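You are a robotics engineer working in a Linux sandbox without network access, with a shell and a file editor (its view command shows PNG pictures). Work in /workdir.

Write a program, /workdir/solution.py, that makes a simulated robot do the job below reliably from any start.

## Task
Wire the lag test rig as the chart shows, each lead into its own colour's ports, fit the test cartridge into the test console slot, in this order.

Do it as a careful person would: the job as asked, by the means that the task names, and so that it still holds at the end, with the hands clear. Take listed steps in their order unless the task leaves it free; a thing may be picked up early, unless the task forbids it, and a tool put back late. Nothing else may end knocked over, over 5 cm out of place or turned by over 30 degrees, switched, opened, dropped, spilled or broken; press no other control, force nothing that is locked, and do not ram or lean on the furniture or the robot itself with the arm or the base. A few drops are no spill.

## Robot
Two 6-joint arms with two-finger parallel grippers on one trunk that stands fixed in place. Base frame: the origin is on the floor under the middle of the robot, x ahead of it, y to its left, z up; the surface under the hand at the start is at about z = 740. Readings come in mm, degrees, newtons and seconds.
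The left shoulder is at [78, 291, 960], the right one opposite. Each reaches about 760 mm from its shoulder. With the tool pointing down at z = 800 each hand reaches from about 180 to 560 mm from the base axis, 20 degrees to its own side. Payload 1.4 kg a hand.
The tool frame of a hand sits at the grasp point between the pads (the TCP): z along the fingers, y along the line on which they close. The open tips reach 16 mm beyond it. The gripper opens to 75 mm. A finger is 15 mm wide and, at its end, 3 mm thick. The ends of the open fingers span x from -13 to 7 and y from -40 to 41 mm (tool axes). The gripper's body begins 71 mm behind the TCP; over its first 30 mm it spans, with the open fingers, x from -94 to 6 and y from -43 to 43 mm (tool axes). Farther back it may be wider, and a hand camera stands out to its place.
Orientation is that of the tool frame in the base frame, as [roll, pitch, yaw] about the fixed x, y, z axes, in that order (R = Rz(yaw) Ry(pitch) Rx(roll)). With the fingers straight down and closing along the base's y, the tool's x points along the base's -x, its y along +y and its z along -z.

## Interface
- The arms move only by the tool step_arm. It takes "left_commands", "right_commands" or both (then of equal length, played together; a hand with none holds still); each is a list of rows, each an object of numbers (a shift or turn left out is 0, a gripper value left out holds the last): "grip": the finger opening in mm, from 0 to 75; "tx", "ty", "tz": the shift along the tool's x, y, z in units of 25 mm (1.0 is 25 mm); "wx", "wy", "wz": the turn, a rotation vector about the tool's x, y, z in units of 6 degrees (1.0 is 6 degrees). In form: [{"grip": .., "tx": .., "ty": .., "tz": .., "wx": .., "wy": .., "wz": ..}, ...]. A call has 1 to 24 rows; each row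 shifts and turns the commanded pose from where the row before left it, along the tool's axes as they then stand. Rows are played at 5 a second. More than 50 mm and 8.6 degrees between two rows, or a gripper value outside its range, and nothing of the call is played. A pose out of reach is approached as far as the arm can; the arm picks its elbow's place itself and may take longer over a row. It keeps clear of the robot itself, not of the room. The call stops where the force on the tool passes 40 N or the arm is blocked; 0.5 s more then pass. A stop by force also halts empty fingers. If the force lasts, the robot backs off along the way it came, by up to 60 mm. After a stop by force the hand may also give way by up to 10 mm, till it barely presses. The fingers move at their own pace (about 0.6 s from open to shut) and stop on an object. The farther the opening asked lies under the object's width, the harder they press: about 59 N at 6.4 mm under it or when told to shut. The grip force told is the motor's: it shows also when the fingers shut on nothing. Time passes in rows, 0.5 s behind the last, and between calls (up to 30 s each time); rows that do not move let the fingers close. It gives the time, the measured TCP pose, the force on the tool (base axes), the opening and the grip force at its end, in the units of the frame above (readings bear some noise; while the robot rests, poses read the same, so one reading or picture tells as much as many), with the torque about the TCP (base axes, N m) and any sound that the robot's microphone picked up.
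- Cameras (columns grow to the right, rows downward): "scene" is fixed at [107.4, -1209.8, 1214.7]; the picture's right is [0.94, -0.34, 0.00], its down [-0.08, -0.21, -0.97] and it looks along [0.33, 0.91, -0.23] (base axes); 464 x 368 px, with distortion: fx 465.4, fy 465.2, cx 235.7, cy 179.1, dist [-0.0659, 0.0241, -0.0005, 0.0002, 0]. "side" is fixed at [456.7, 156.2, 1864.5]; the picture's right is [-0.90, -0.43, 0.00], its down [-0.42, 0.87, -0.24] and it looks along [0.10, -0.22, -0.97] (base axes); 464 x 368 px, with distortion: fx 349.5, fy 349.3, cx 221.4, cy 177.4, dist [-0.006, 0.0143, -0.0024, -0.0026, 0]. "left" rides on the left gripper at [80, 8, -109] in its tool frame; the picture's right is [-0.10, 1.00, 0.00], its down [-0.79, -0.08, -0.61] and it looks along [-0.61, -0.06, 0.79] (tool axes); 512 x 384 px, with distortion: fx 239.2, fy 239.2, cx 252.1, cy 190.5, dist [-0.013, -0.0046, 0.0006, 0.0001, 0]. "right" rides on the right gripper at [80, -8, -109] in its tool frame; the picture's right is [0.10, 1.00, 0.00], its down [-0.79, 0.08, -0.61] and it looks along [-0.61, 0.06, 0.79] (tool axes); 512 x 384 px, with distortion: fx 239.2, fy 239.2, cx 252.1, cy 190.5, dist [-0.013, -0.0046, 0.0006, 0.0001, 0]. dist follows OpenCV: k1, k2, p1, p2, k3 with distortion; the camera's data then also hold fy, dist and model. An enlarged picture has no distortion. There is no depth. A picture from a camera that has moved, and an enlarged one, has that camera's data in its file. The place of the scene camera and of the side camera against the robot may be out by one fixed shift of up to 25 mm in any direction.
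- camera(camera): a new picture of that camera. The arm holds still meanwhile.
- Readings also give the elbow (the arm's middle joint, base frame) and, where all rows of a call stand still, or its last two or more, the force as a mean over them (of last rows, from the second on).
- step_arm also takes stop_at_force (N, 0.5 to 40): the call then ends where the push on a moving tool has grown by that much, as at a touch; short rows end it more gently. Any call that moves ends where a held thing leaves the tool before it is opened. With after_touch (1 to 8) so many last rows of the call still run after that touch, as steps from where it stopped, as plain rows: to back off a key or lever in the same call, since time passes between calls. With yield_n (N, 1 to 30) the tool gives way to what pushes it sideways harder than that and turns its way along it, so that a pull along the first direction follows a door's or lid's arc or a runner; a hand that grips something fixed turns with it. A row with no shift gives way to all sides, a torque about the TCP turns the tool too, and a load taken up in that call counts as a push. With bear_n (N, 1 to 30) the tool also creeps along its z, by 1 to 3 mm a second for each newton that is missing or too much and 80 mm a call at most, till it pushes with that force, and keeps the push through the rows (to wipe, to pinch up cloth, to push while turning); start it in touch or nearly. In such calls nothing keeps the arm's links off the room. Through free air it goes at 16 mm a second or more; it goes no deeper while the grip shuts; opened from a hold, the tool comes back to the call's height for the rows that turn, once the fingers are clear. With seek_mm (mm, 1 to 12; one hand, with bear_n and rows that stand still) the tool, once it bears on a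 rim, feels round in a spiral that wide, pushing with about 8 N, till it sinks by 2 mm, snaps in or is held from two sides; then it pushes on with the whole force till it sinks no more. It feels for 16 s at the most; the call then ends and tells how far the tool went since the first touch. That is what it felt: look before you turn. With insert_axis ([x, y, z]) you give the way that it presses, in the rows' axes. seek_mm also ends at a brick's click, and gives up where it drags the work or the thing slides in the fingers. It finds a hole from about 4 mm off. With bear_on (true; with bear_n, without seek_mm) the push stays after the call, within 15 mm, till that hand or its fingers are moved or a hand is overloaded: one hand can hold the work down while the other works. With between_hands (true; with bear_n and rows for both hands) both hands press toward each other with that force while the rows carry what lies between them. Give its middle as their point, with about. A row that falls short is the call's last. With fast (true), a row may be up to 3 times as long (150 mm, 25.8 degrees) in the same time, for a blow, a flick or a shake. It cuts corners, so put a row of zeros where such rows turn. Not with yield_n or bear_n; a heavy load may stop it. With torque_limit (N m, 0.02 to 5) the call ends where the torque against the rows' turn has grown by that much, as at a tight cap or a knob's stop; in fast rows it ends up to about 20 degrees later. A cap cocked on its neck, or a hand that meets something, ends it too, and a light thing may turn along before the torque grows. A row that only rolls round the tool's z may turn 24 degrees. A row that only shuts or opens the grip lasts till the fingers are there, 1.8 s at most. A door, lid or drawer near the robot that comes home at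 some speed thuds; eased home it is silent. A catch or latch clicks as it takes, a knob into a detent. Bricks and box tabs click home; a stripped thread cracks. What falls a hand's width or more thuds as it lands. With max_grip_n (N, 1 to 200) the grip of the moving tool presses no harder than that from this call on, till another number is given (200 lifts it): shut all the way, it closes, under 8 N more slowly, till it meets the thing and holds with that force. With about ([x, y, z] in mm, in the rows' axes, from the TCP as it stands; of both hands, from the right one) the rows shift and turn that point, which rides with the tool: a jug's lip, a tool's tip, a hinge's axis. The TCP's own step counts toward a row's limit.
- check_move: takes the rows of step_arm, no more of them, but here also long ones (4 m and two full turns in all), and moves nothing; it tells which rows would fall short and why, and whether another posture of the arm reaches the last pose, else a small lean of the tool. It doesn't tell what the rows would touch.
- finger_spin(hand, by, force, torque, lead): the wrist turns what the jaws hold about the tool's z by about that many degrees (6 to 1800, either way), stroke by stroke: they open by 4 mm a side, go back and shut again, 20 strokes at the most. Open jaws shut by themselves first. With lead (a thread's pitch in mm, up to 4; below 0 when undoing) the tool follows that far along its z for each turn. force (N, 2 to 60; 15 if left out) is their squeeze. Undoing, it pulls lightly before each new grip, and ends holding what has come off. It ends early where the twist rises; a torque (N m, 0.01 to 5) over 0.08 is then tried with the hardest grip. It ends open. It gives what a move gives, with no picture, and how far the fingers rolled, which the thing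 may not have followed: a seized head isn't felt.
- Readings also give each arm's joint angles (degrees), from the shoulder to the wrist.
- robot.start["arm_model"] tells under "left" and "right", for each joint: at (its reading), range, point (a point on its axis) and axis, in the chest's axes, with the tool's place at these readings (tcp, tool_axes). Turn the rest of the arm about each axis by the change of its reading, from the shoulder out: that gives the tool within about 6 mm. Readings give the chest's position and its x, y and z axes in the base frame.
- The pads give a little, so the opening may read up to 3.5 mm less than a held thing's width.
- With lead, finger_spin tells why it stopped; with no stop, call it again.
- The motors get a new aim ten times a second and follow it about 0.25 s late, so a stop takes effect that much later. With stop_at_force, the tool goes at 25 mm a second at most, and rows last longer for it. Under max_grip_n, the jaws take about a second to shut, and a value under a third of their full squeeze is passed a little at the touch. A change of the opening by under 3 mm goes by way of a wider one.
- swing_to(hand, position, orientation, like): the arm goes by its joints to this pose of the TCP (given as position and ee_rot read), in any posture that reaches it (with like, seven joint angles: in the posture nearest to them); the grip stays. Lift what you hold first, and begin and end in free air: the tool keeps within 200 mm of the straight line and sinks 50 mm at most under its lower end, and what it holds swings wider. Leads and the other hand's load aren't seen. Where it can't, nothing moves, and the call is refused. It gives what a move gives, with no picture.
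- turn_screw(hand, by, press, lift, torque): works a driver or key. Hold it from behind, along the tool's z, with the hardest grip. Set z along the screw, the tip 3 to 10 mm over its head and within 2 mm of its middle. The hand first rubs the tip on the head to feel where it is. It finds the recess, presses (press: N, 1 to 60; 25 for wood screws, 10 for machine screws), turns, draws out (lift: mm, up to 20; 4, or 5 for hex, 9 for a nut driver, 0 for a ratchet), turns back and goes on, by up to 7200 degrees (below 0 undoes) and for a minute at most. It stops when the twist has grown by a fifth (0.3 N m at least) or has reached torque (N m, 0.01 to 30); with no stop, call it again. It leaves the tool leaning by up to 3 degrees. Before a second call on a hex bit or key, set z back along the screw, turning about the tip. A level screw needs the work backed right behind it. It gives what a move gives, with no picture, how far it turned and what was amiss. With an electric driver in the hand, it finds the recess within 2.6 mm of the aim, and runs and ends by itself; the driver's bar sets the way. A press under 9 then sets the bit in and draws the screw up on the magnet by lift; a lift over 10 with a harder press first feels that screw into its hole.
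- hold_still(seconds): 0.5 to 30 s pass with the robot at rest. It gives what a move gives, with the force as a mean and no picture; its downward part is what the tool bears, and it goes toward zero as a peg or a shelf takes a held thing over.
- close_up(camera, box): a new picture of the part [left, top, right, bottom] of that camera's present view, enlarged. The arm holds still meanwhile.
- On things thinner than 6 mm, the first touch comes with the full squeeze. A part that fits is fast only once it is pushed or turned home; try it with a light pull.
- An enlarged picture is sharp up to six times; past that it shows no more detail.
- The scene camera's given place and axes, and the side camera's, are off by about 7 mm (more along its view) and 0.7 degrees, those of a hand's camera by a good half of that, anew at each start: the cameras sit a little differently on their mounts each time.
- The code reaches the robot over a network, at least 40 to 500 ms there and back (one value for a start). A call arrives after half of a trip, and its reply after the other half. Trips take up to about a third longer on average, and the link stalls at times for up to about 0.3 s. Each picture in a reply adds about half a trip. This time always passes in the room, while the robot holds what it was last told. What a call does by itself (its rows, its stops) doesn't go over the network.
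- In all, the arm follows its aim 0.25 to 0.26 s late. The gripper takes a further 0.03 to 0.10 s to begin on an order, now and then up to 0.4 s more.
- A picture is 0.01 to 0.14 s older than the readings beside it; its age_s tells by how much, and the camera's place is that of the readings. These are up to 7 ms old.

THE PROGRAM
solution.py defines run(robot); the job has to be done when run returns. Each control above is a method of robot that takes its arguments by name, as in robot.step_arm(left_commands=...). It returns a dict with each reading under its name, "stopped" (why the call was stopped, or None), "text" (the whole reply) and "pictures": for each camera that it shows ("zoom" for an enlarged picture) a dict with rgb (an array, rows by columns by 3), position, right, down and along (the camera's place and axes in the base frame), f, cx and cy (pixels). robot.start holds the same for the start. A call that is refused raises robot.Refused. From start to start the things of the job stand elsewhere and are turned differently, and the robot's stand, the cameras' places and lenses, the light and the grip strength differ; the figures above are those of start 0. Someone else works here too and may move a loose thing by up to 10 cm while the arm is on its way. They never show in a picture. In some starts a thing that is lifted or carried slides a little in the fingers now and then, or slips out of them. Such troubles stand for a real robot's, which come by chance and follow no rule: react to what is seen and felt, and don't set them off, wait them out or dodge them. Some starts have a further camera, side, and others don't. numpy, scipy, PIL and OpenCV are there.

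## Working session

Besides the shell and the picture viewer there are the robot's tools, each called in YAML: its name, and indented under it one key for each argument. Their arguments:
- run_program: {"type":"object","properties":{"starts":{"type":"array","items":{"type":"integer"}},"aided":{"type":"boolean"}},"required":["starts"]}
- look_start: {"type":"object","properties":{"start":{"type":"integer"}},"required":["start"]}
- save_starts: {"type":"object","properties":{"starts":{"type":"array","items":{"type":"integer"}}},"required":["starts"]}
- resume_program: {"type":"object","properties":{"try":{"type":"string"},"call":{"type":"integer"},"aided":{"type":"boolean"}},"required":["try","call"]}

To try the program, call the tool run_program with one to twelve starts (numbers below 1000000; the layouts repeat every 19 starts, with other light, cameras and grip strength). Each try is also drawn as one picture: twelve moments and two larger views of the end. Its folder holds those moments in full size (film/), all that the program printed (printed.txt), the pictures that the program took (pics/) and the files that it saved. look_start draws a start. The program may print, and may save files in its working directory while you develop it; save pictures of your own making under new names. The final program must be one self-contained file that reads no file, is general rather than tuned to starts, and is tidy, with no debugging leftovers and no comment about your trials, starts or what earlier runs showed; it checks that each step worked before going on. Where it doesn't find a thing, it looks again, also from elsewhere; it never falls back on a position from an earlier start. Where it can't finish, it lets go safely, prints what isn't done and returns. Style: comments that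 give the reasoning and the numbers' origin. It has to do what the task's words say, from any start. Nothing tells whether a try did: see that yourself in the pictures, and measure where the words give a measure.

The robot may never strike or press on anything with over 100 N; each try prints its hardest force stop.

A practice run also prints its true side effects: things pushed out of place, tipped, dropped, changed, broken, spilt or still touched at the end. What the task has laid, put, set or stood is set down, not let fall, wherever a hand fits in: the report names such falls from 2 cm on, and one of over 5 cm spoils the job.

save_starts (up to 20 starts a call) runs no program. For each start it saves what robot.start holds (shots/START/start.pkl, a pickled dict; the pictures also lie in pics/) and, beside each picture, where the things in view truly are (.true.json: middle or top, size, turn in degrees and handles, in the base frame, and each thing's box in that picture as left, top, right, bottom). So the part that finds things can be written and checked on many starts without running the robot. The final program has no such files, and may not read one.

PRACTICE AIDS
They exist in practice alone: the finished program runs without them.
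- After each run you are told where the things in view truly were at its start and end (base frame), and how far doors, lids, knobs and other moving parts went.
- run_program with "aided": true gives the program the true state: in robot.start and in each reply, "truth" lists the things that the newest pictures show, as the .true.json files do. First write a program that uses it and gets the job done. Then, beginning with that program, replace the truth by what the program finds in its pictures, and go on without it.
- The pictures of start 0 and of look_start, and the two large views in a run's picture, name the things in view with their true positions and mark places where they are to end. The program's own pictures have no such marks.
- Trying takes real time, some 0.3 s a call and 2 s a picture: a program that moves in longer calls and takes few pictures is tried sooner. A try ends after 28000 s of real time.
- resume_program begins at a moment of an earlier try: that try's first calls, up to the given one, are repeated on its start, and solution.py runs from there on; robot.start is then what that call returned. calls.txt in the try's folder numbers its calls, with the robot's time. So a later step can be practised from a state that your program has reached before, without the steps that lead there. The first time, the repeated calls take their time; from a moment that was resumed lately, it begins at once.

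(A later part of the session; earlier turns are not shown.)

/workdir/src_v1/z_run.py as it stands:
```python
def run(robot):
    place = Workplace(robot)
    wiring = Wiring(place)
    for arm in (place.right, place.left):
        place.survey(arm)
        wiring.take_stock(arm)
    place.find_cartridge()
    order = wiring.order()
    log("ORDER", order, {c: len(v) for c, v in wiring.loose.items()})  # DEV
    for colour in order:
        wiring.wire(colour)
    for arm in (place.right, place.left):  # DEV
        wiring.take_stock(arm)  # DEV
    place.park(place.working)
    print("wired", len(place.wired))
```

```bash
cd /workdir && wc -l src/*.py && cat src/a_head.py src/b_arm.py
```

```text
   112 src/a_head.py
   308 src/b_arm.py
   111 src/c_picture.py
   243 src/d_rig.py
    92 src/e_edges.py
    90 src/f_plug.py
    54 src/g_cartridge.py
   122 src/h_scene.py
   224 src/m_job.py
   149 src/n_grasp.py
   366 src/p_wire.py
   235 src/r_fit.py
    22 src/z_run.py
  2128 total
"""Wire the lag test rig (seven leads, fourteen plugs), then fit the test cartridge.

The arms' readings are some degrees off, so the program first calibrates both arms on the rig's
own port rings and goes on refining that with every picture of them. Each plug is measured where
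it lies, again in the fingers, and is then steered to its hole in enlarged pictures that show pin
and ring together. Lengths are mm, angles degrees, forces N. Sizes of things were measured in
enlarged pictures; where things stand is always found anew.
"""
import collections
import contextlib
import functools
import itertools

import cv2
import numpy as np
from scipy import ndimage
from scipy.spatial import ConvexHull, cKDTree

X, Y, Z = np.eye(3)

# ---------------------------------------------------------------------------- the things' sizes
# The rig's frame: origin on the bench under the first port, x into the fronts, y to the left.
# The ports in the chart's order, with each one's distance to the right of the first.
PORTS = [("yellow", 0), ("white", 36),
         ("yellow", 135), ("white", 169), ("green", 219), ("blue", 253), ("red", 287),
         ("green", 357), ("blue", 391), ("red", 425), ("black", 487), ("purple", 523),
         ("black", 600), ("purple", 636)]
PORT_HEIGHT = 29.5
# Radii at which a port changes colour: hole, metal rim, casing, coloured ring, grey border.
RING_EDGES = np.array([2.3, 2.9, 4.5, 8.3, 9.1])
# Hues with the bench balanced to BENCH_RGB; white and black are told by brightness.
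HUES = {"red": 2, "yellow": 49, "green": 128, "blue": 226, "purple": 274}
COLOURS = list(dict(PORTS))
BENCH_RGB = np.array([0.54, 0.50, 0.43], np.float32)


def ports_of(colour):
    return [index for index, port in enumerate(PORTS) if port[0] == colour]


class Failed(Exception):
    """A step did not work; the message says what was seen or felt."""


# ------------------------------------------------------------------------------------- geometry
def rot(vector):
    """Rotation matrix of a rotation vector in degrees."""
    return cv2.Rodrigues(np.radians(np.asarray(vector, float)))[0]


def rotvec(matrix):
    """Rotation vector in degrees; cv2 rounds tiny turns to zero, so those are read off directly."""
    sine = (matrix - matrix.T)[[2, 0, 1], [1, 2, 0]] / 2
    small = norm(sine) < 1e-3 and np.trace(matrix) > 0
    return np.degrees(sine if small else cv2.Rodrigues(matrix)[0].ravel())


def norm(v):
    return np.linalg.norm(v, axis=-1)


def unit(v):
    return v / np.maximum(norm(v), 1e-9)[..., None]


def wrap(angle):
    return (angle + 180) % 360 - 180


def ramp(value, zero, one):
    """0 at the first limit, 1 at the second, and level beyond them."""
    return np.clip((value - zero) / (one - zero), 0, 1)


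def heading(v):
    return np.degrees(np.arctan2(v[1], v[0]))


def level(yaw):
    """The level unit vector with that heading."""
    return np.array([np.cos(np.radians(yaw)), np.sin(np.radians(yaw)), 0.0])


def orthonormal(matrix):
    u, _, v = np.linalg.svd(matrix)
    return u @ v


def hand_axes(pitch, yaw=0.0, roll=0.0):
    """Tool axes with the fingers raised by pitch from straight down toward the heading yaw."""
    return rot(yaw * Z) @ rot(roll * X) @ rot(-pitch * Y) @ np.diag([-1.0, 1.0, -1.0])


def putting(point, target, axes):
    """The hand's pose, with these axes, that puts a point of the tool frame on target."""
    return target - axes @ point, axes


def grid(origin, axis_a, values_a, axis_b, values_b):
    """Points of a plane: rows run along axis_a, columns along axis_b."""
    return origin + values_a[:, None, None] * axis_a + values_b[None, :, None] * axis_b


def plan_distance(points, others):
    """Each point's distance, seen from above, from the nearest of the others; 100 at most."""
    return np.minimum(cKDTree(others[:, :2]).query(points[..., :2])[0], 100)


def box_corners(low, high):
    return np.array(list(itertools.product(*zip(low, high))), float)


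# --------------------------------------------------------------------------------------- an arm
JOINTS = [0, 1, 3, 4, 5, 6]                     # the third of the seven listed joints is a dummy
# Identified from the gap between commanded and read angles, in free air and pressing on the bench.
STIFFNESS = np.radians([80, 80, 80, 10, 10, 10])            # N m per degree
FRICTION = np.array([0.35, 1.3, 0.9, 0.65, 0.6, 0.6])       # degrees of lag before a joint moves
DAMPING = np.array([0, 0, 0, 0.15, 0.15, 0.15])             # s by which the wrist trails the rest
# Identified by comparing the readings with camera poses from pictures: behind the motor each
# joint has some play (degrees) and gives elastically (degrees per N m).
PLAY = np.array([0.14, 0, 0, 0, 0.2, 0.05])
GIVE = np.array([0.06, 0.035, 0.02, 0.2, 0.2, 0.5])
# At rest a joint sticks, and then jumps. The smallest steps come from a kick of one row: the step
# is KICK_GAIN times what the kick has over KICK, at least LEAST_STEP, give or take STEP_SCATTER.
KICK = np.array([1.0, 2.4, 1.65, 1.35, 1.15, 1.15])
KICK_GAIN = np.array([0.6, 0.5, 0.75, 0.52, 0.53, 0.55])
LEAST_STEP = np.array([0.1, 0.18, 0.3, 0.2, 0.17, 0.2])
STEP_SCATTER = np.array([0.12, 0.15, 0.25, 0.12, 0.12, 0.2])
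MOST_BIAS = np.array([1.0, 1.5, 2, 4, 4, 1])                # degrees; about 4 N at the fingers
ROW_TIME = 0.2
# A finger as convex pieces, by their corners: tool x, distance out from the pad's face, tool z.
# First the pad and the rounded tip behind it, which are exact; then the rest, which is generous.
FINGER = [[(5.2, 0, 13.8), (-5.7, 0, 13.8), (-27.1, 0, -10.8), (5.2, 1, 13.8), (5.2, 4, -20.8)],
          [(5.2, 1.65, 14.75), (5.2, 2.35, 14.65), (5.2, 3.1, 13.6), (5.2, 9.3, -20.8),
           (5.2, 1, 13.8), (5.2, 1, -20.8)],
          [(6, 0, -20), (6, 9.3, -20), (-27, 0, -10), (-27, 8, -10), (6, 0, -71), (6, 25, -52),
           (6, 25, -71), (-94, 0, -52), (-94, 25, -52), (-94, 25, -71)]]


def finger_pieces(gap, pieces=FINGER):
    """Corner points (tool frame) of the convex pieces of both fingers at that opening."""
    return [(np.array(piece) + gap / 2 * Y) * [1, side, 1] for side in (-1, 1) for piece in pieces]


def hand_clearance(points, gap):
    """How far each point (tool frame) lies outside the fingers, the gripper and its camera."""
    solids = finger_pieces(gap, [FINGER[0] + FINGER[1] + [(-27.1, 6, -10.8), (-5.7, 3, 13.8)], FINGER[2]])
    solids += [box_corners((-94, -48, -101), (6, 48, -68)), box_corners((-90, -40, -190), (35, 40, -101)),
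               box_corners((64, -24, -125), (96, 24, -93))]
    planes = [ConvexHull(solid).equations for solid in solids]
    return np.min([(points @ faces[:, :3].T + faces[:, 3]).max(1) for faces in planes], 0)


class Arm:
    """Kinematics and joint-space control of one arm. Poses are true ones unless called read."""

    def __init__(self, robot, side):
        self.robot, self.side, self.sign = robot, side, 1 if side == "left" else -1
        model = robot.start["arm_model"][side]
        chest = np.round(robot.start["chest position"])
        self.zero = np.array(model["at"])[JOINTS]
        self.points = np.array(model["point"])[JOINTS] + chest
        self.axes = unit(np.array(model["axis"])[JOINTS])
        self.tcp = np.array(model["tcp"]) + chest
        self.tool = orthonormal(np.array(model["tool_axes"]).T)
        self.low, self.high = (np.array(model["range"])[JOINTS] + [2, -2]).T
        self.low[2] = 18.0                      # the elbow is straight at 14 and is stopped at 16
        first = robot.start["pictures"][side]
        self.mount = self.tool.T @ (first["position"] - self.tcp)
        self.mount_axes = self.tool.T @ camera_axes(first)
        # Calibrated errors: joint zeros (6), camera shift (3), camera turn (3), and the error of
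        # the TCP in the start pose (3), which is only some mm however wrong the joint zeros are.
        self.errors = np.zeros(15)
        self.start_levers = self.jacobian(self.zero)[:3]
        self.lag = np.array([-FRICTION, FRICTION])          # when last moving down, and up
        self.bias = np.zeros(6)                 # the lead that a steady load needs, such as a cable's
        self.kick = np.array([KICK, KICK])
        self.command = (self.tcp.copy(), self.tool.copy())
        self.q = self.q_command = self.zero.copy()
        self.way = np.zeros(6)                  # from -1 to 1: on which side the play is taken up
        self.heard, self.in_step, self.squeezing = "", True, False
        self.take(robot.start)

    def forward(self, q):
        """TCP, tool axes, and each joint's axis and a point on it, at the joint angles q."""
        turn, shift, axes, points = np.eye(3), np.zeros(3), [], []
        for axis, point, angle in zip(self.axes, self.points, q - self.zero):
            axes.append(turn @ axis)
            points.append(turn @ point + shift)
            step = rot(axis * angle)
            shift, turn = shift + turn @ (point - step @ point), turn @ step
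        return turn @ self.tcp + shift, turn @ self.tool, np.array(axes), np.array(points)

    def jacobian(self, q, point=np.zeros(3)):
        """Shift of a tool point (mm) and turn of the tool (degrees) per degree of each joint."""
        p, r, axes, points = self.forward(q)
        return np.vstack([np.radians(np.cross(axes, p + r @ point - points)).T, axes.T])

    def inverse(self, p, r, q):
        """Joint angles near q for that pose, or None if it is out of reach."""
        for _ in range(40):
            now, axes = self.forward(q)[:2]
            miss = np.r_[p - now, rotvec(r @ axes.T)]
            if abs(miss).max() < 0.01:
                return q
            j = self.jacobian(q)
            step = np.linalg.solve(j.T @ j + 1e-4 * np.eye(6), j.T @ miss)
            q = np.clip(q + step / max(1, abs(step).max() / 20), self.low - 3, self.high + 6)
        return None

    def weight_torque(self, q):
        """What the motors need to carry the arm; rough link masses (kg) are good enough."""
        p, r, axes, at = self.forward(q)
        masses = [(1.5, (at[1] + at[2]) / 2), (1.0, (at[2] + at[3]) / 2), (0.45, at[4]),
                  (0.4, at[5]), (0.7, p + r @ [-40, 0, -80])]
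        torque = np.zeros(6)
        for n, (mass, centre) in enumerate(masses, 2):
            torque[:n] += (np.cross(centre - at[:n], mass * 9.81e-3 * Z) * axes[:n]).sum(1)
        return torque

    def misreading(self, torque):
        """True minus read joint angles under those motor torques."""
        return self.errors[:6] - PLAY * np.tanh(torque / 0.2) - GIVE * torque

    @property
    def base_shift(self):
        return self.errors[12:] - self.start_levers @ self.errors[:6]

    @property
    def at_rest(self):
        """The command under which the arm stays where it is and presses on nothing."""
        return self.q + self.bias

    def motor_torque(self, q):
        lead = self.q_command - q
        pressing = lead - np.clip(lead, -1.3 * FRICTION, 1.3 * FRICTION)
        return self.weight_torque(q) + STIFFNESS * (FRICTION * self.way + pressing)

    def pose(self, loaded=True):
        torque = self.motor_torque(self.q) if loaded else self.weight_torque(self.q)
        p, r = self.forward(self.q + self.misreading(torque))[:2]
        return p + self.base_shift, r

    def where(self, point):
        p, r = self.pose()
        return p + r @ point

    def reaches(self, p, r, leeway=0):
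        """Whether that pose is well inside the joints' ranges.

        Near the stretch the hand strays from its readings by a centimetre, the sooner the more the
        wrist misreads. With the elbow folded to 157 degrees the wrist meets the shoulder.
        """
        q = self.angles_for(p, r, np.array([0, 30, 95, 40, 90, 0.0]))
        return (q is not None and 38 + 2.2 * abs(self.errors[3]) - leeway < q[2] < 153
                and np.all((q > self.low + 6) & (q < self.high - 6)))

    def angles_for(self, p, r, near=None):
        """The readings at which the hand truly has that pose, or None if out of reach."""
        q = self.inverse(p - self.base_shift, r, self.q if near is None else near)
        if q is None:
            return None
        q = q - self.misreading(self.weight_torque(q))
        return q if np.all((q > self.low) & (q < self.high)) else None

    def take(self, reply):
        self.reply = reply
        # The angles are rounded to 0.1 degrees, which is 0.9 mm at the hand; its position is finer.
        q = np.array(reply[self.side + "_joint angles"])[JOINTS]
        levers = self.jacobian(q)[:3]
        miss = reply[self.side + "_position"] - self.forward(q)[0]
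        q = q + levers.T @ np.linalg.solve(levers @ levers.T + 20 * np.eye(3), miss)
        moved, lead = (q - self.q) * (abs(q - self.q) > 0.06), self.q_command - q
        driven = abs(lead) > np.where(moved, 0.6, 1.5) * FRICTION
        self.q, self.way = q, np.where(driven, np.sign(lead), np.clip(self.way + moved / 0.12, -1, 1))
        self.heard += str(reply.get("heard", ""))
        self.gap = reply[self.side + "_finger_gap"]
        self.force = np.array(reply[self.side + "_wrist_force"])

    def play(self, commands, grip=None, rest=2):
        """Command these joint angles, one a row, then let the slow wrist come to rest."""
        rows, (p, r) = [], self.command
        for q in commands:
            goal, axes = self.forward(np.clip(q, self.low - 1, self.high + 1))[:2]
            shift, turn = goal - p, rotvec(r.T @ axes)
            parts = int(max(norm(shift) / 48, norm(turn) / 8.3)) + 1    # a row's limits
            for _ in range(parts):
                values = np.r_[r.T @ shift / 25, turn / 6] / parts
                rows.append(dict(zip(("tx", "ty", "tz", "wx", "wy", "wz"), map(float, values))))
                r = r @ rot(turn / parts)
            p, self.q_command = goal, np.clip(q, self.low - 1, self.high + 1)
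        rows += [{"tx": 0.0} for _ in range(rest)]
        if grip is not None:
            rows[0]["grip"], self.squeezing = float(grip), grip == 0
        self.command = (p, r)
        for first in range(0, len(rows), 24):
            self.take(self.robot.step_arm(**{self.side + "_commands": rows[first:first + 24]}))
            # A stop or a pose out of reach changes the robot's commanded pose by an unknown amount.
            self.in_step &= not self.reply["stopped"] and "out of reach" not in self.reply["text"]
            if self.reply["stopped"] or "out of reach" in self.reply["text"]: log("STOP", [l for l in self.reply["text"].split("\n") if not l.startswith(("left_", "right_", "chest"))])  # DEV
            if self.reply["stopped"]:
                self.q_command, self.command, self.bias = self.q, self.forward(self.q)[:2], np.zeros(6)
                raise Failed(f"{self.side} arm: {self.reply['stopped']}")

    def get_in_step(self):
        """In free air, find the commanded pose again: going to and fro, friction cancels out."""
        step, lags = np.where(self.q - self.low > self.high - self.q, -1.0, 1.0), []
        step[1] = -1.0                          # the shoulder goes up first
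        start = self.q_command
        for sizes in ((2, 4, 5), (3, 1, 0)):
            self.play([start + size * step for size in sizes], rest=3)
            lags.append(self.q_command - self.q)
        self.q_command, self.bias = start - np.mean(lags, 0), np.zeros(6)
        log("resync", self.q_command - start)  # DEV
        self.command, self.in_step = self.forward(self.q_command)[:2], True

    def grip(self, opening):
        self.play([], grip=opening, rest=2)

    def pressing(self, point, force, ahead=0.0, eagerness=0.7):
        """The command under which a tool point presses with that force and is about to follow it.

        The wrist is eight times softer than the arm, so a command straight ahead would press askew.
        """
        levers = self.jacobian(self.q, point)
        rates = np.linalg.solve(levers.T @ levers + 0.01 * np.eye(6), levers[:3].T @ unit(force))
        friction = np.where(rates > 0, self.lag[1], self.lag[0]) * ramp(abs(rates), 0, 0.02)
        load = np.degrees(levers[:3].T @ force) / 1000 / STIFFNESS
        return self.at_rest + ahead * rates + eagerness * friction * [1, 1, 1, 0, 0, 0] + load

    def ease_to(self, command, then=(), rest=1):
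        """Change the command by at most 2.5 degrees a row, so that the force changes gently."""
        count = int(abs(command - self.q_command).max() / 2.5) + 2
        self.play(list(np.linspace(self.q_command, command, count)[1:]) + list(then), rest=rest)

    def follow(self, path, grip=None, rest=2):
        """Move the joints along path, leading each by its friction in the way that it goes."""
        commands, before = [], self.q
        lead = np.clip(self.q_command - self.at_rest, *self.lag)
        for q in path:
            step = q - before
            wanted = np.where(step > 0, self.lag[1], self.lag[0])
            lead = np.where(abs(step) > 0.02, wanted, 0.8 * lead)
            commands.append(q + self.bias + lead + DAMPING * step / ROW_TIME)
            before = q
        start = self.q
        self.play(commands + [path[-1] + self.bias + lead], grip, rest - 1)
        # What is left of the lead beyond friction is borne by a load.
        lead, slack = self.q_command - self.q, FRICTION + DAMPING * abs(step)
        self.bias = np.clip(np.clip(self.bias * [0.8, 0.8, 0.8, 0.3, 0.3, 0.3], lead - slack, lead + slack),
                            -MOST_BIAS, MOST_BIAS)
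        # A joint that has just slid to rest in free air shows its present friction.
        slid = ((self.q - start) * np.sign(step) > 0.15) & (abs(step) > 0.02)
        seen = np.clip((lead - self.bias) * np.sign(step), 0.3 * FRICTION, 1.5 * FRICTION)
        for joint in np.flatnonzero(slid):
            way = int(step[joint] > 0)
            self.lag[way, joint] += 0.5 * (seen[joint] * np.sign(step[joint]) - self.lag[way, joint])

    def move(self, *poses, grip=None, step=30.0, rest=2, insist=True):
        """Go through the poses (position, axes) in straight lines, by step mm a row.

        What is out of reach on the way is left out, and so is the end unless it is insisted on.
        """
        (p, r), q, path = self.pose(loaded=False), self.q, []
        for goal, axes in poses:
            turn = rotvec(axes @ r.T)
            parts = int(max(norm(goal - p) / step, norm(turn) / 6)) + 1
            for share in np.arange(1, parts + 1) / parts:
                found = self.angles_for(p + share * (goal - p), rot(share * turn) @ r, q)
                end = insist and share == 1 and goal is poses[-1][0]
                if found is not None and (end or found[2] > 24):
                    q = found
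                    path.append(q)
                elif end:
                    raise Failed(f"the {self.side} hand cannot reach {np.round(goal)}")
            p, r = goal, axes
        self.follow(path or [q], grip, rest)

    def shift(self, *offsets, **options):
        """Go to these offsets from here. Straight up or down, no sideways joint stirs."""
        p, r = self.pose(loaded=False)
        self.move(*((p + offset, r) for offset in offsets), **options)

    def nudge(self, step):
        """A small step of the joints: by kicks if it is tiny, learning how hard they must be."""
        start, way = self.q, (step > 0).astype(int)
        if abs(step).max() > 1.5:
            return self.follow([start + step / 2, start + step])
        kick = np.sign(step) * (self.kick[way, range(6)] + abs(step) / KICK_GAIN)
        self.play([self.at_rest + kick, self.at_rest + step], rest=0)
        short = step - (self.q - start)
        # A shortfall well over the scatter means a load; the rest is put down to the kick.
        load = short - np.clip(short, -2 * STEP_SCATTER, 2 * STEP_SCATTER)
        self.bias = np.clip(self.bias + load, -MOST_BIAS, MOST_BIAS)
        short = (short - load) * np.sign(step)
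        self.kick[way, range(6)] = np.clip(self.kick[way, range(6)] + 0.6 * short / KICK_GAIN,
                                           0.6 * KICK, 1.7 * KICK)
        log("   nudge", step, self.q - start, self.bias, lvl=2)  # DEV

    def settle(self, point, target, axes, tolerance, weights, tries, per_degree=0.25):
        """Nudge till the readings put a tool point on target; weights say which misses matter.

        Every joint that moves adds scatter, so the set of joints that promises most is used.
        """
        for left in range(tries, -1, -1):
            p, r = self.pose()
            miss = np.r_[weights @ (target - p - r @ point), per_degree * rotvec(axes @ r.T)]
            log("  settle", miss[:3], miss[3:] / per_degree, lvl=2)  # DEV
            if norm(miss[:3]) < tolerance and norm(miss[3:]) < 0.6 or not left:
                return norm(miss[:3])
            levers = self.jacobian(self.q, point)
            levers, options = np.vstack([weights @ levers[:3], per_degree * levers[3:]]), []
            for used in np.array(list(itertools.product((0, 1), repeat=6)))[1:]:
                step = np.linalg.lstsq(levers * used, miss, rcond=1e-6)[0]
                step = used * np.sign(step) * np.maximum(abs(step), LEAST_STEP)
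                scatter = levers * (used * STEP_SCATTER + 0.1 * abs(step))
                options.append((norm(miss - levers @ step) ** 2 + (scatter ** 2).sum(), list(step)))
            self.nudge(np.array(min(options)[1]))
```

```bash
cd /workdir && cat src/m_job.py src/z_run.py
```

```text
# ------------------------------------------------------------------ getting about at the bench
class Workplace:
    """Both arms, what is known of the things on the bench, and safe ways to move and look."""

    def __init__(self, robot):
        self.robot = robot
        self.left, self.right = Arm(robot, "left"), Arm(robot, "right")
        self.rig = Rig([self.left, self.right])
        self.plugged = {}                       # by port: how deep a plug's pin is in it
        self.cartridge = None                   # position and heading, where it last stood
        self.working = self.left                # the one arm that is not parked
        for arm in self.rig.arms:
            self.rig.learn_bench_colour(Picture(robot.start["pictures"][arm.side], arm))

    def look(self, arm):
        return Picture(self.robot.camera(camera=arm.side)["pictures"][arm.side], arm)

    def preview(self, arm):
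        """The geometry of the picture that the hand's camera would give now."""
        p, r = arm.forward(arm.q)[:2]
        right, down, along = (r @ arm.mount_axes).T
        return Picture(dict(self.robot.start["pictures"][arm.side], position=p + r @ arm.mount,
                            right=right, down=down, along=along), arm)

    def zoom(self, arm, point, times):
        view = self.preview(arm)
        half = view.size / times / 2
        middle = np.clip(view.project(point), half, view.size - half)
        box = [int(round(v)) for v in np.r_[middle - half, middle + half]]
        return Picture(self.robot.close_up(camera=arm.side, box=box)["pictures"]["zoom"], arm)

    def park(self, arm):
        """Up, then straight ahead of its own shoulder: clear of the other arm and of the shelves."""
        p, r = arm.pose()
        arm.move((np.array([min(p[0], 440), p[1], max(p[2], 900)]), r),
                 (np.array([280, arm.points[0][1] - 15 * arm.sign, 980]), hand_axes(5)), step=45)

    def use(self, arm):
        if self.working is not arm:
            self.park(self.working)
            self.working = arm

    def travel(self, arm, pose, grip=None):
        """To the pose by way of a height at which the fingertips pass over cartridge and casings."""
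        self.use(arm)
        if not arm.in_step:
            self.park(arm)
            arm.get_in_step()
        over = [(np.r_[p[:2], max(p[2], self.rig.bench + 105)], r) for p, r in (arm.pose(), pose)]
        low = pose[0][2] < self.rig.bench + 105
        arm.move(*over, grip=grip, step=40, rest=1 if low else 3, insist=not low)
        if low:
            arm.move(pose, step=16, rest=3)

    def let_go(self, arm):
        p, r = arm.pose()
        if self.rig.local(p)[0] < 15:
            arm.grip(min(arm.gap + 10, 75))
            arm.shift([-6, 0, 30], [-16, 0, 70], step=20, rest=1)
        else:                                   # over the slot the hand can rise only by leaning more
            arm.grip(50)
            arm.move((p + 45 * Z, rot(-6 * Y) @ r), (p + [-70, 0, 60], rot(-6 * Y) @ r), step=12)

    def has_cartridge(self, arm):
        return arm.squeezing and THICKNESS - 3 < arm.gap < THICKNESS + 2

    def draw_back(self):
        """Stop pressing, set down a plug unless it sticks in a port, and rise. The cartridge is kept."""
        arm = self.working
        arm.ease_to(arm.at_rest)
        at = self.rig.local(arm.where(PADS))
        if self.has_cartridge(arm):
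            arm.shift([-4, 0, np.clip(150 - at[2], 0, 20)], step=8)
        elif at[2] < 90 or at[0] > 15 or arm.squeezing:
            if arm.squeezing and arm.gap > 0.4 and at[0] < 4 - HOLD_AT:
                back = -max(0, at[0] + 80) * X
                arm.shift(back, back + (PLUG_RADIUS + 2 - at[2]) * Z, step=6)
            self.let_go(arm)

    def attempt(self, step, *arguments, tries=1):
        """Do a step, drawing back whenever it fails; returns whether it worked."""
        for _ in range(tries):
            try:
                step(*arguments)
                return True
            except Failed as trouble:
                print(f"{step.__name__}: {trouble}")
                log("FAILED", step.__name__, trouble)  # DEV
            for _ in range(2):
                with contextlib.suppress(Failed):
                    self.draw_back()
                    break
        return False

    def plugged_line(self, index):
        return self.rig.port(index) - np.arange(4.0, 54 - self.plugged[index], 1.5)[:, None] * self.rig.axes[:, 0]

    def home_pose(self, index, hold, depth=PIN_LENGTH):
        tip, axes = in_hand(hold)
        return putting(tip, self.rig.port(index) + depth * self.rig.axes[:, 0], self.rig.axes @ axes.T)

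    def serves(self, arm, index, hold=np.zeros(5)):
        """Whether the arm reaches the port with 12 mm to spare, which it needs for pressing."""
        own_side = arm.sign * self.rig.port(index)[1] > 0
        return arm.reaches(*self.home_pose(index, hold, PIN_LENGTH + 12), leeway=12 * own_side)

    def room(self, p, r, gap, port=None):
        """The hand's distance, in that pose, from rig, cartridge and wired plugs but that port's."""
        rig = self.rig
        along = rig.local(p)[1] + np.arange(-140.0, 140, 2)
        screen = grid(58 * X, Y, np.arange(-560.0, -320, 20), Z, np.arange(70.0, 241, 10))
        things = [(rig.world(grid(0 * X, Y, along[(along > -680) & (along < 46)], Z, np.array([2, 28, 54.0]))), 0),
                  (rig.world(screen), 0)]
        things += [(self.plugged_line(index), 5) for index in self.plugged if index != port]
        if self.cartridge is not None:
            origin, axes = standing(None, self.cartridge)
            things.append((grid(origin, axes[:, 0], np.linspace(-37, 37, 12), Z, np.linspace(8, 58, 8)), 12))
        points = [points.reshape(-1, 3) for points, _ in things]
        radii = np.repeat([radius for _, radius in things], list(map(len, points)))
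        return (hand_clearance((np.vstack(points) - p) @ r, gap) - radii).min()

    def face(self, arm, point, distance, yaw=0.0, tilt=18, aside=0.0):
        """Bring the camera that far from a point, as steeply over it as it gets; returns the tilt, or None.

        The point is kept 17 degrees off the tool's z, in the part of the view above the fingertips.
        What lies beyond it shows between the wide open fingers, or from aside past the shut ones.
        """
        for tilt in range(tilt, 65, 4):
            axes = hand_axes(tilt - 17, yaw)
            pose = putting(arm.mount + distance * rot(-17 * Y) @ Z, point + aside * Y, axes)
            if arm.reaches(*pose) and self.room(*pose, 75) > 10:
                self.travel(arm, pose, grip=75 if abs(aside) < 50 else 4)
                return tilt
        return None

    def look_around(self, point):
        """A scene from three places: steeply, then more aslant from either side."""
        arm = self.nearer(point)
        tilt = self.face(arm, point - 20 * X, 270) or 32
        pictures = [self.zoom(arm, point, 1.8)]
        left = np.clip(20 - self.rig.local(point)[1], 0, 100)       # the shelves stand past the console
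        for aside in (left, left - 200)[::-arm.sign]:
            self.face(arm, point - 20 * X, 270, tilt=min(tilt + 14, 46), aside=aside)
            pictures.append(self.zoom(arm, point, 1.8))
        return Scene(self, point, pictures)

    def nearer(self, point):
        """The arm on that side; about the middle, the one that is at work anyway."""
        return self.left if point[1] + 30 * self.working.sign > 0 else self.right

    def middle(self, arm):
        """The middle, along the rig, of the seven ports on that arm's side."""
        return -320 + 177 * arm.sign

    def survey(self, arm):
        """Calibrate the arm by looking at the rings in various postures."""
        rig = self.rig
        self.use(arm)
        for x, y, z in [(380, 170, 880), (400, 70, 870), (350, 220, 890), (440, 140, 880)]:
            arm.move((np.array([x, 20 + arm.sign * y, z], float), hand_axes(32)), grip=4, step=45, rest=3)
            picture = self.look(arm)
            seen = rig.sight(picture, search=True)
            log("first", arm.side, seen, rig.pose)  # DEV
            if len(seen) >= 5:
                break
        else:
            raise Failed(f"the {arm.side} camera does not find the rig's ports")
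        # Before the fronts, outward from the middle, above the bench, pitch, heading outward.
        for x, y, z, pitch, yaw in [(120, -100, 130, 20, 25), (90, -160, 100, 30, -10),
                                    (190, -40, 200, 15, 0), (90, 60, 120, 22, 10),
                                    (110, 110, 130, 32, -30), (170, 50, 120, 25, -55)]:
            arm.move((rig.world([-x, self.middle(arm) + arm.sign * y, z]),
                      hand_axes(pitch, arm.sign * yaw)), step=45, rest=3)
            seen = rig.sight(self.look(arm), search=True)
            log("survey", arm.side, seen, rig.pose)  # DEV
        self.see_fingers(arm)

    def see_fingers(self, arm):
        """Fix the camera's place on the hand by the fingertips, seen against the bench."""
        def place(picture, values):
            return picture.from_tool(values[:3]), picture.tool @ rot(values[3] * Z)

        def edges(picture, origin, axes):
            pieces = [origin + piece @ axes.T for piece in finger_pieces(picture.gap, FINGER[:2])]
            points, normals, parts = outline(picture, pieces, 3.0)
            near_tip = (points - origin) @ axes[:, 2] > -9
            return points[near_tip], normals[near_tip], parts[near_tip]

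        for y in (0, -60, 60):
            arm.move((self.rig.world([-190, self.middle(arm) + y, 150]), hand_axes(5)), grip=44, step=45, rest=4)
            picture = self.zoom(arm, self.preview(arm).from_tool(5 * Z), 5)
            view = [(picture, np.ones(picture.rgb.shape[:2], np.float32))]
            fit = max((Fit(view, place, edges, [x, y, 0, 0], [3, 3, 3, 1], 2)
                       for x in (-3, 0, 3) for y in (-2, 0, 2)), key=Fit.share)
            log("fingers", fit.values, fit.share())  # DEV
            if fit.share() > 0.7:
                origin, axes = place(picture, fit.values)
                corners = box_corners((5, -22, -10), (5, 22, 14))[:4]
                self.rig.add(picture, corners, picture.project(origin + corners @ axes.T), 1.0, True)
                log("errors", arm.errors, self.rig.pose)  # DEV
                return
        raise Failed(f"the {arm.side} camera does not make out the fingers")

    def spot_cartridge(self, picture):
        """Note where the cartridge stands, if the picture shows its label."""
        rough = find_label(picture, self.rig.balanced(picture), self.rig.bench)
        if rough is None:
            return False
        fit = Fit([(picture, picture.clear(2))], standing, cartridge_outline, rough, [4, 4, 0.5, 6], 4)
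        log("cartridge", self.rig.local(fit.values[:3]), fit.values[3], fit.share(0), fit.share(1))  # DEV
        if fit.share() > 0.5:
            self.cartridge = fit.values
        return fit.share() > 0.5

    def find_cartridge(self):
        """Look where it last stood, or else before the console; then from other sides and all round."""
        middle = [-150, 20, 0] if self.cartridge is None else self.rig.local(self.cartridge[:3])
        for x, y, yaw in [(0, 0, 70), (0, 0, 0), (0, -20, -50), (-100, -20, 45), (0, -130, -60), (90, -30, 30)]:
            point = self.rig.world(np.clip(middle + np.array([x, y, 45]), [-280, -600, 45], [-80, 50, 45]))
            if self.face(self.left, point, 270, yaw, 30) and self.spot_cartridge(self.zoom(self.left, point, 1.7)):
                return
        raise Failed("the cartridge is not to be seen")


def do_job(place, wiring, fitting):
    for arm in (place.right, place.left):
        if not place.attempt(place.survey, arm, tries=2):
            return
        place.attempt(wiring.take_stock, arm, tries=2)
    place.attempt(fitting.stand_aside, sum(wiring.loose.values(), []), tries=4)
    if not place.has_cartridge(fitting.arm):
        wiring.wire_all()
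    if not wiring.missing():                    # the cartridge comes only after the wiring
        place.attempt(fitting.fit, tries=5)
    if place.has_cartridge(fitting.arm):
        place.attempt(fitting.set_down)


def run(robot):
    place = Workplace(robot)
    wiring, fitting = Wiring(place), Fitting(place)
    do_job(place, wiring, fitting)
    place.attempt(place.park, place.working, tries=2)
    undone = [f"the {PORTS[index][0]} plug in port {index + 1} from the left" for index in wiring.missing()]
    undone += ["the cartridge in its slot"] * (not fitting.home)
    print("Not done: " + "; ".join(undone) if undone else "All leads are wired and the cartridge is fitted.")
```

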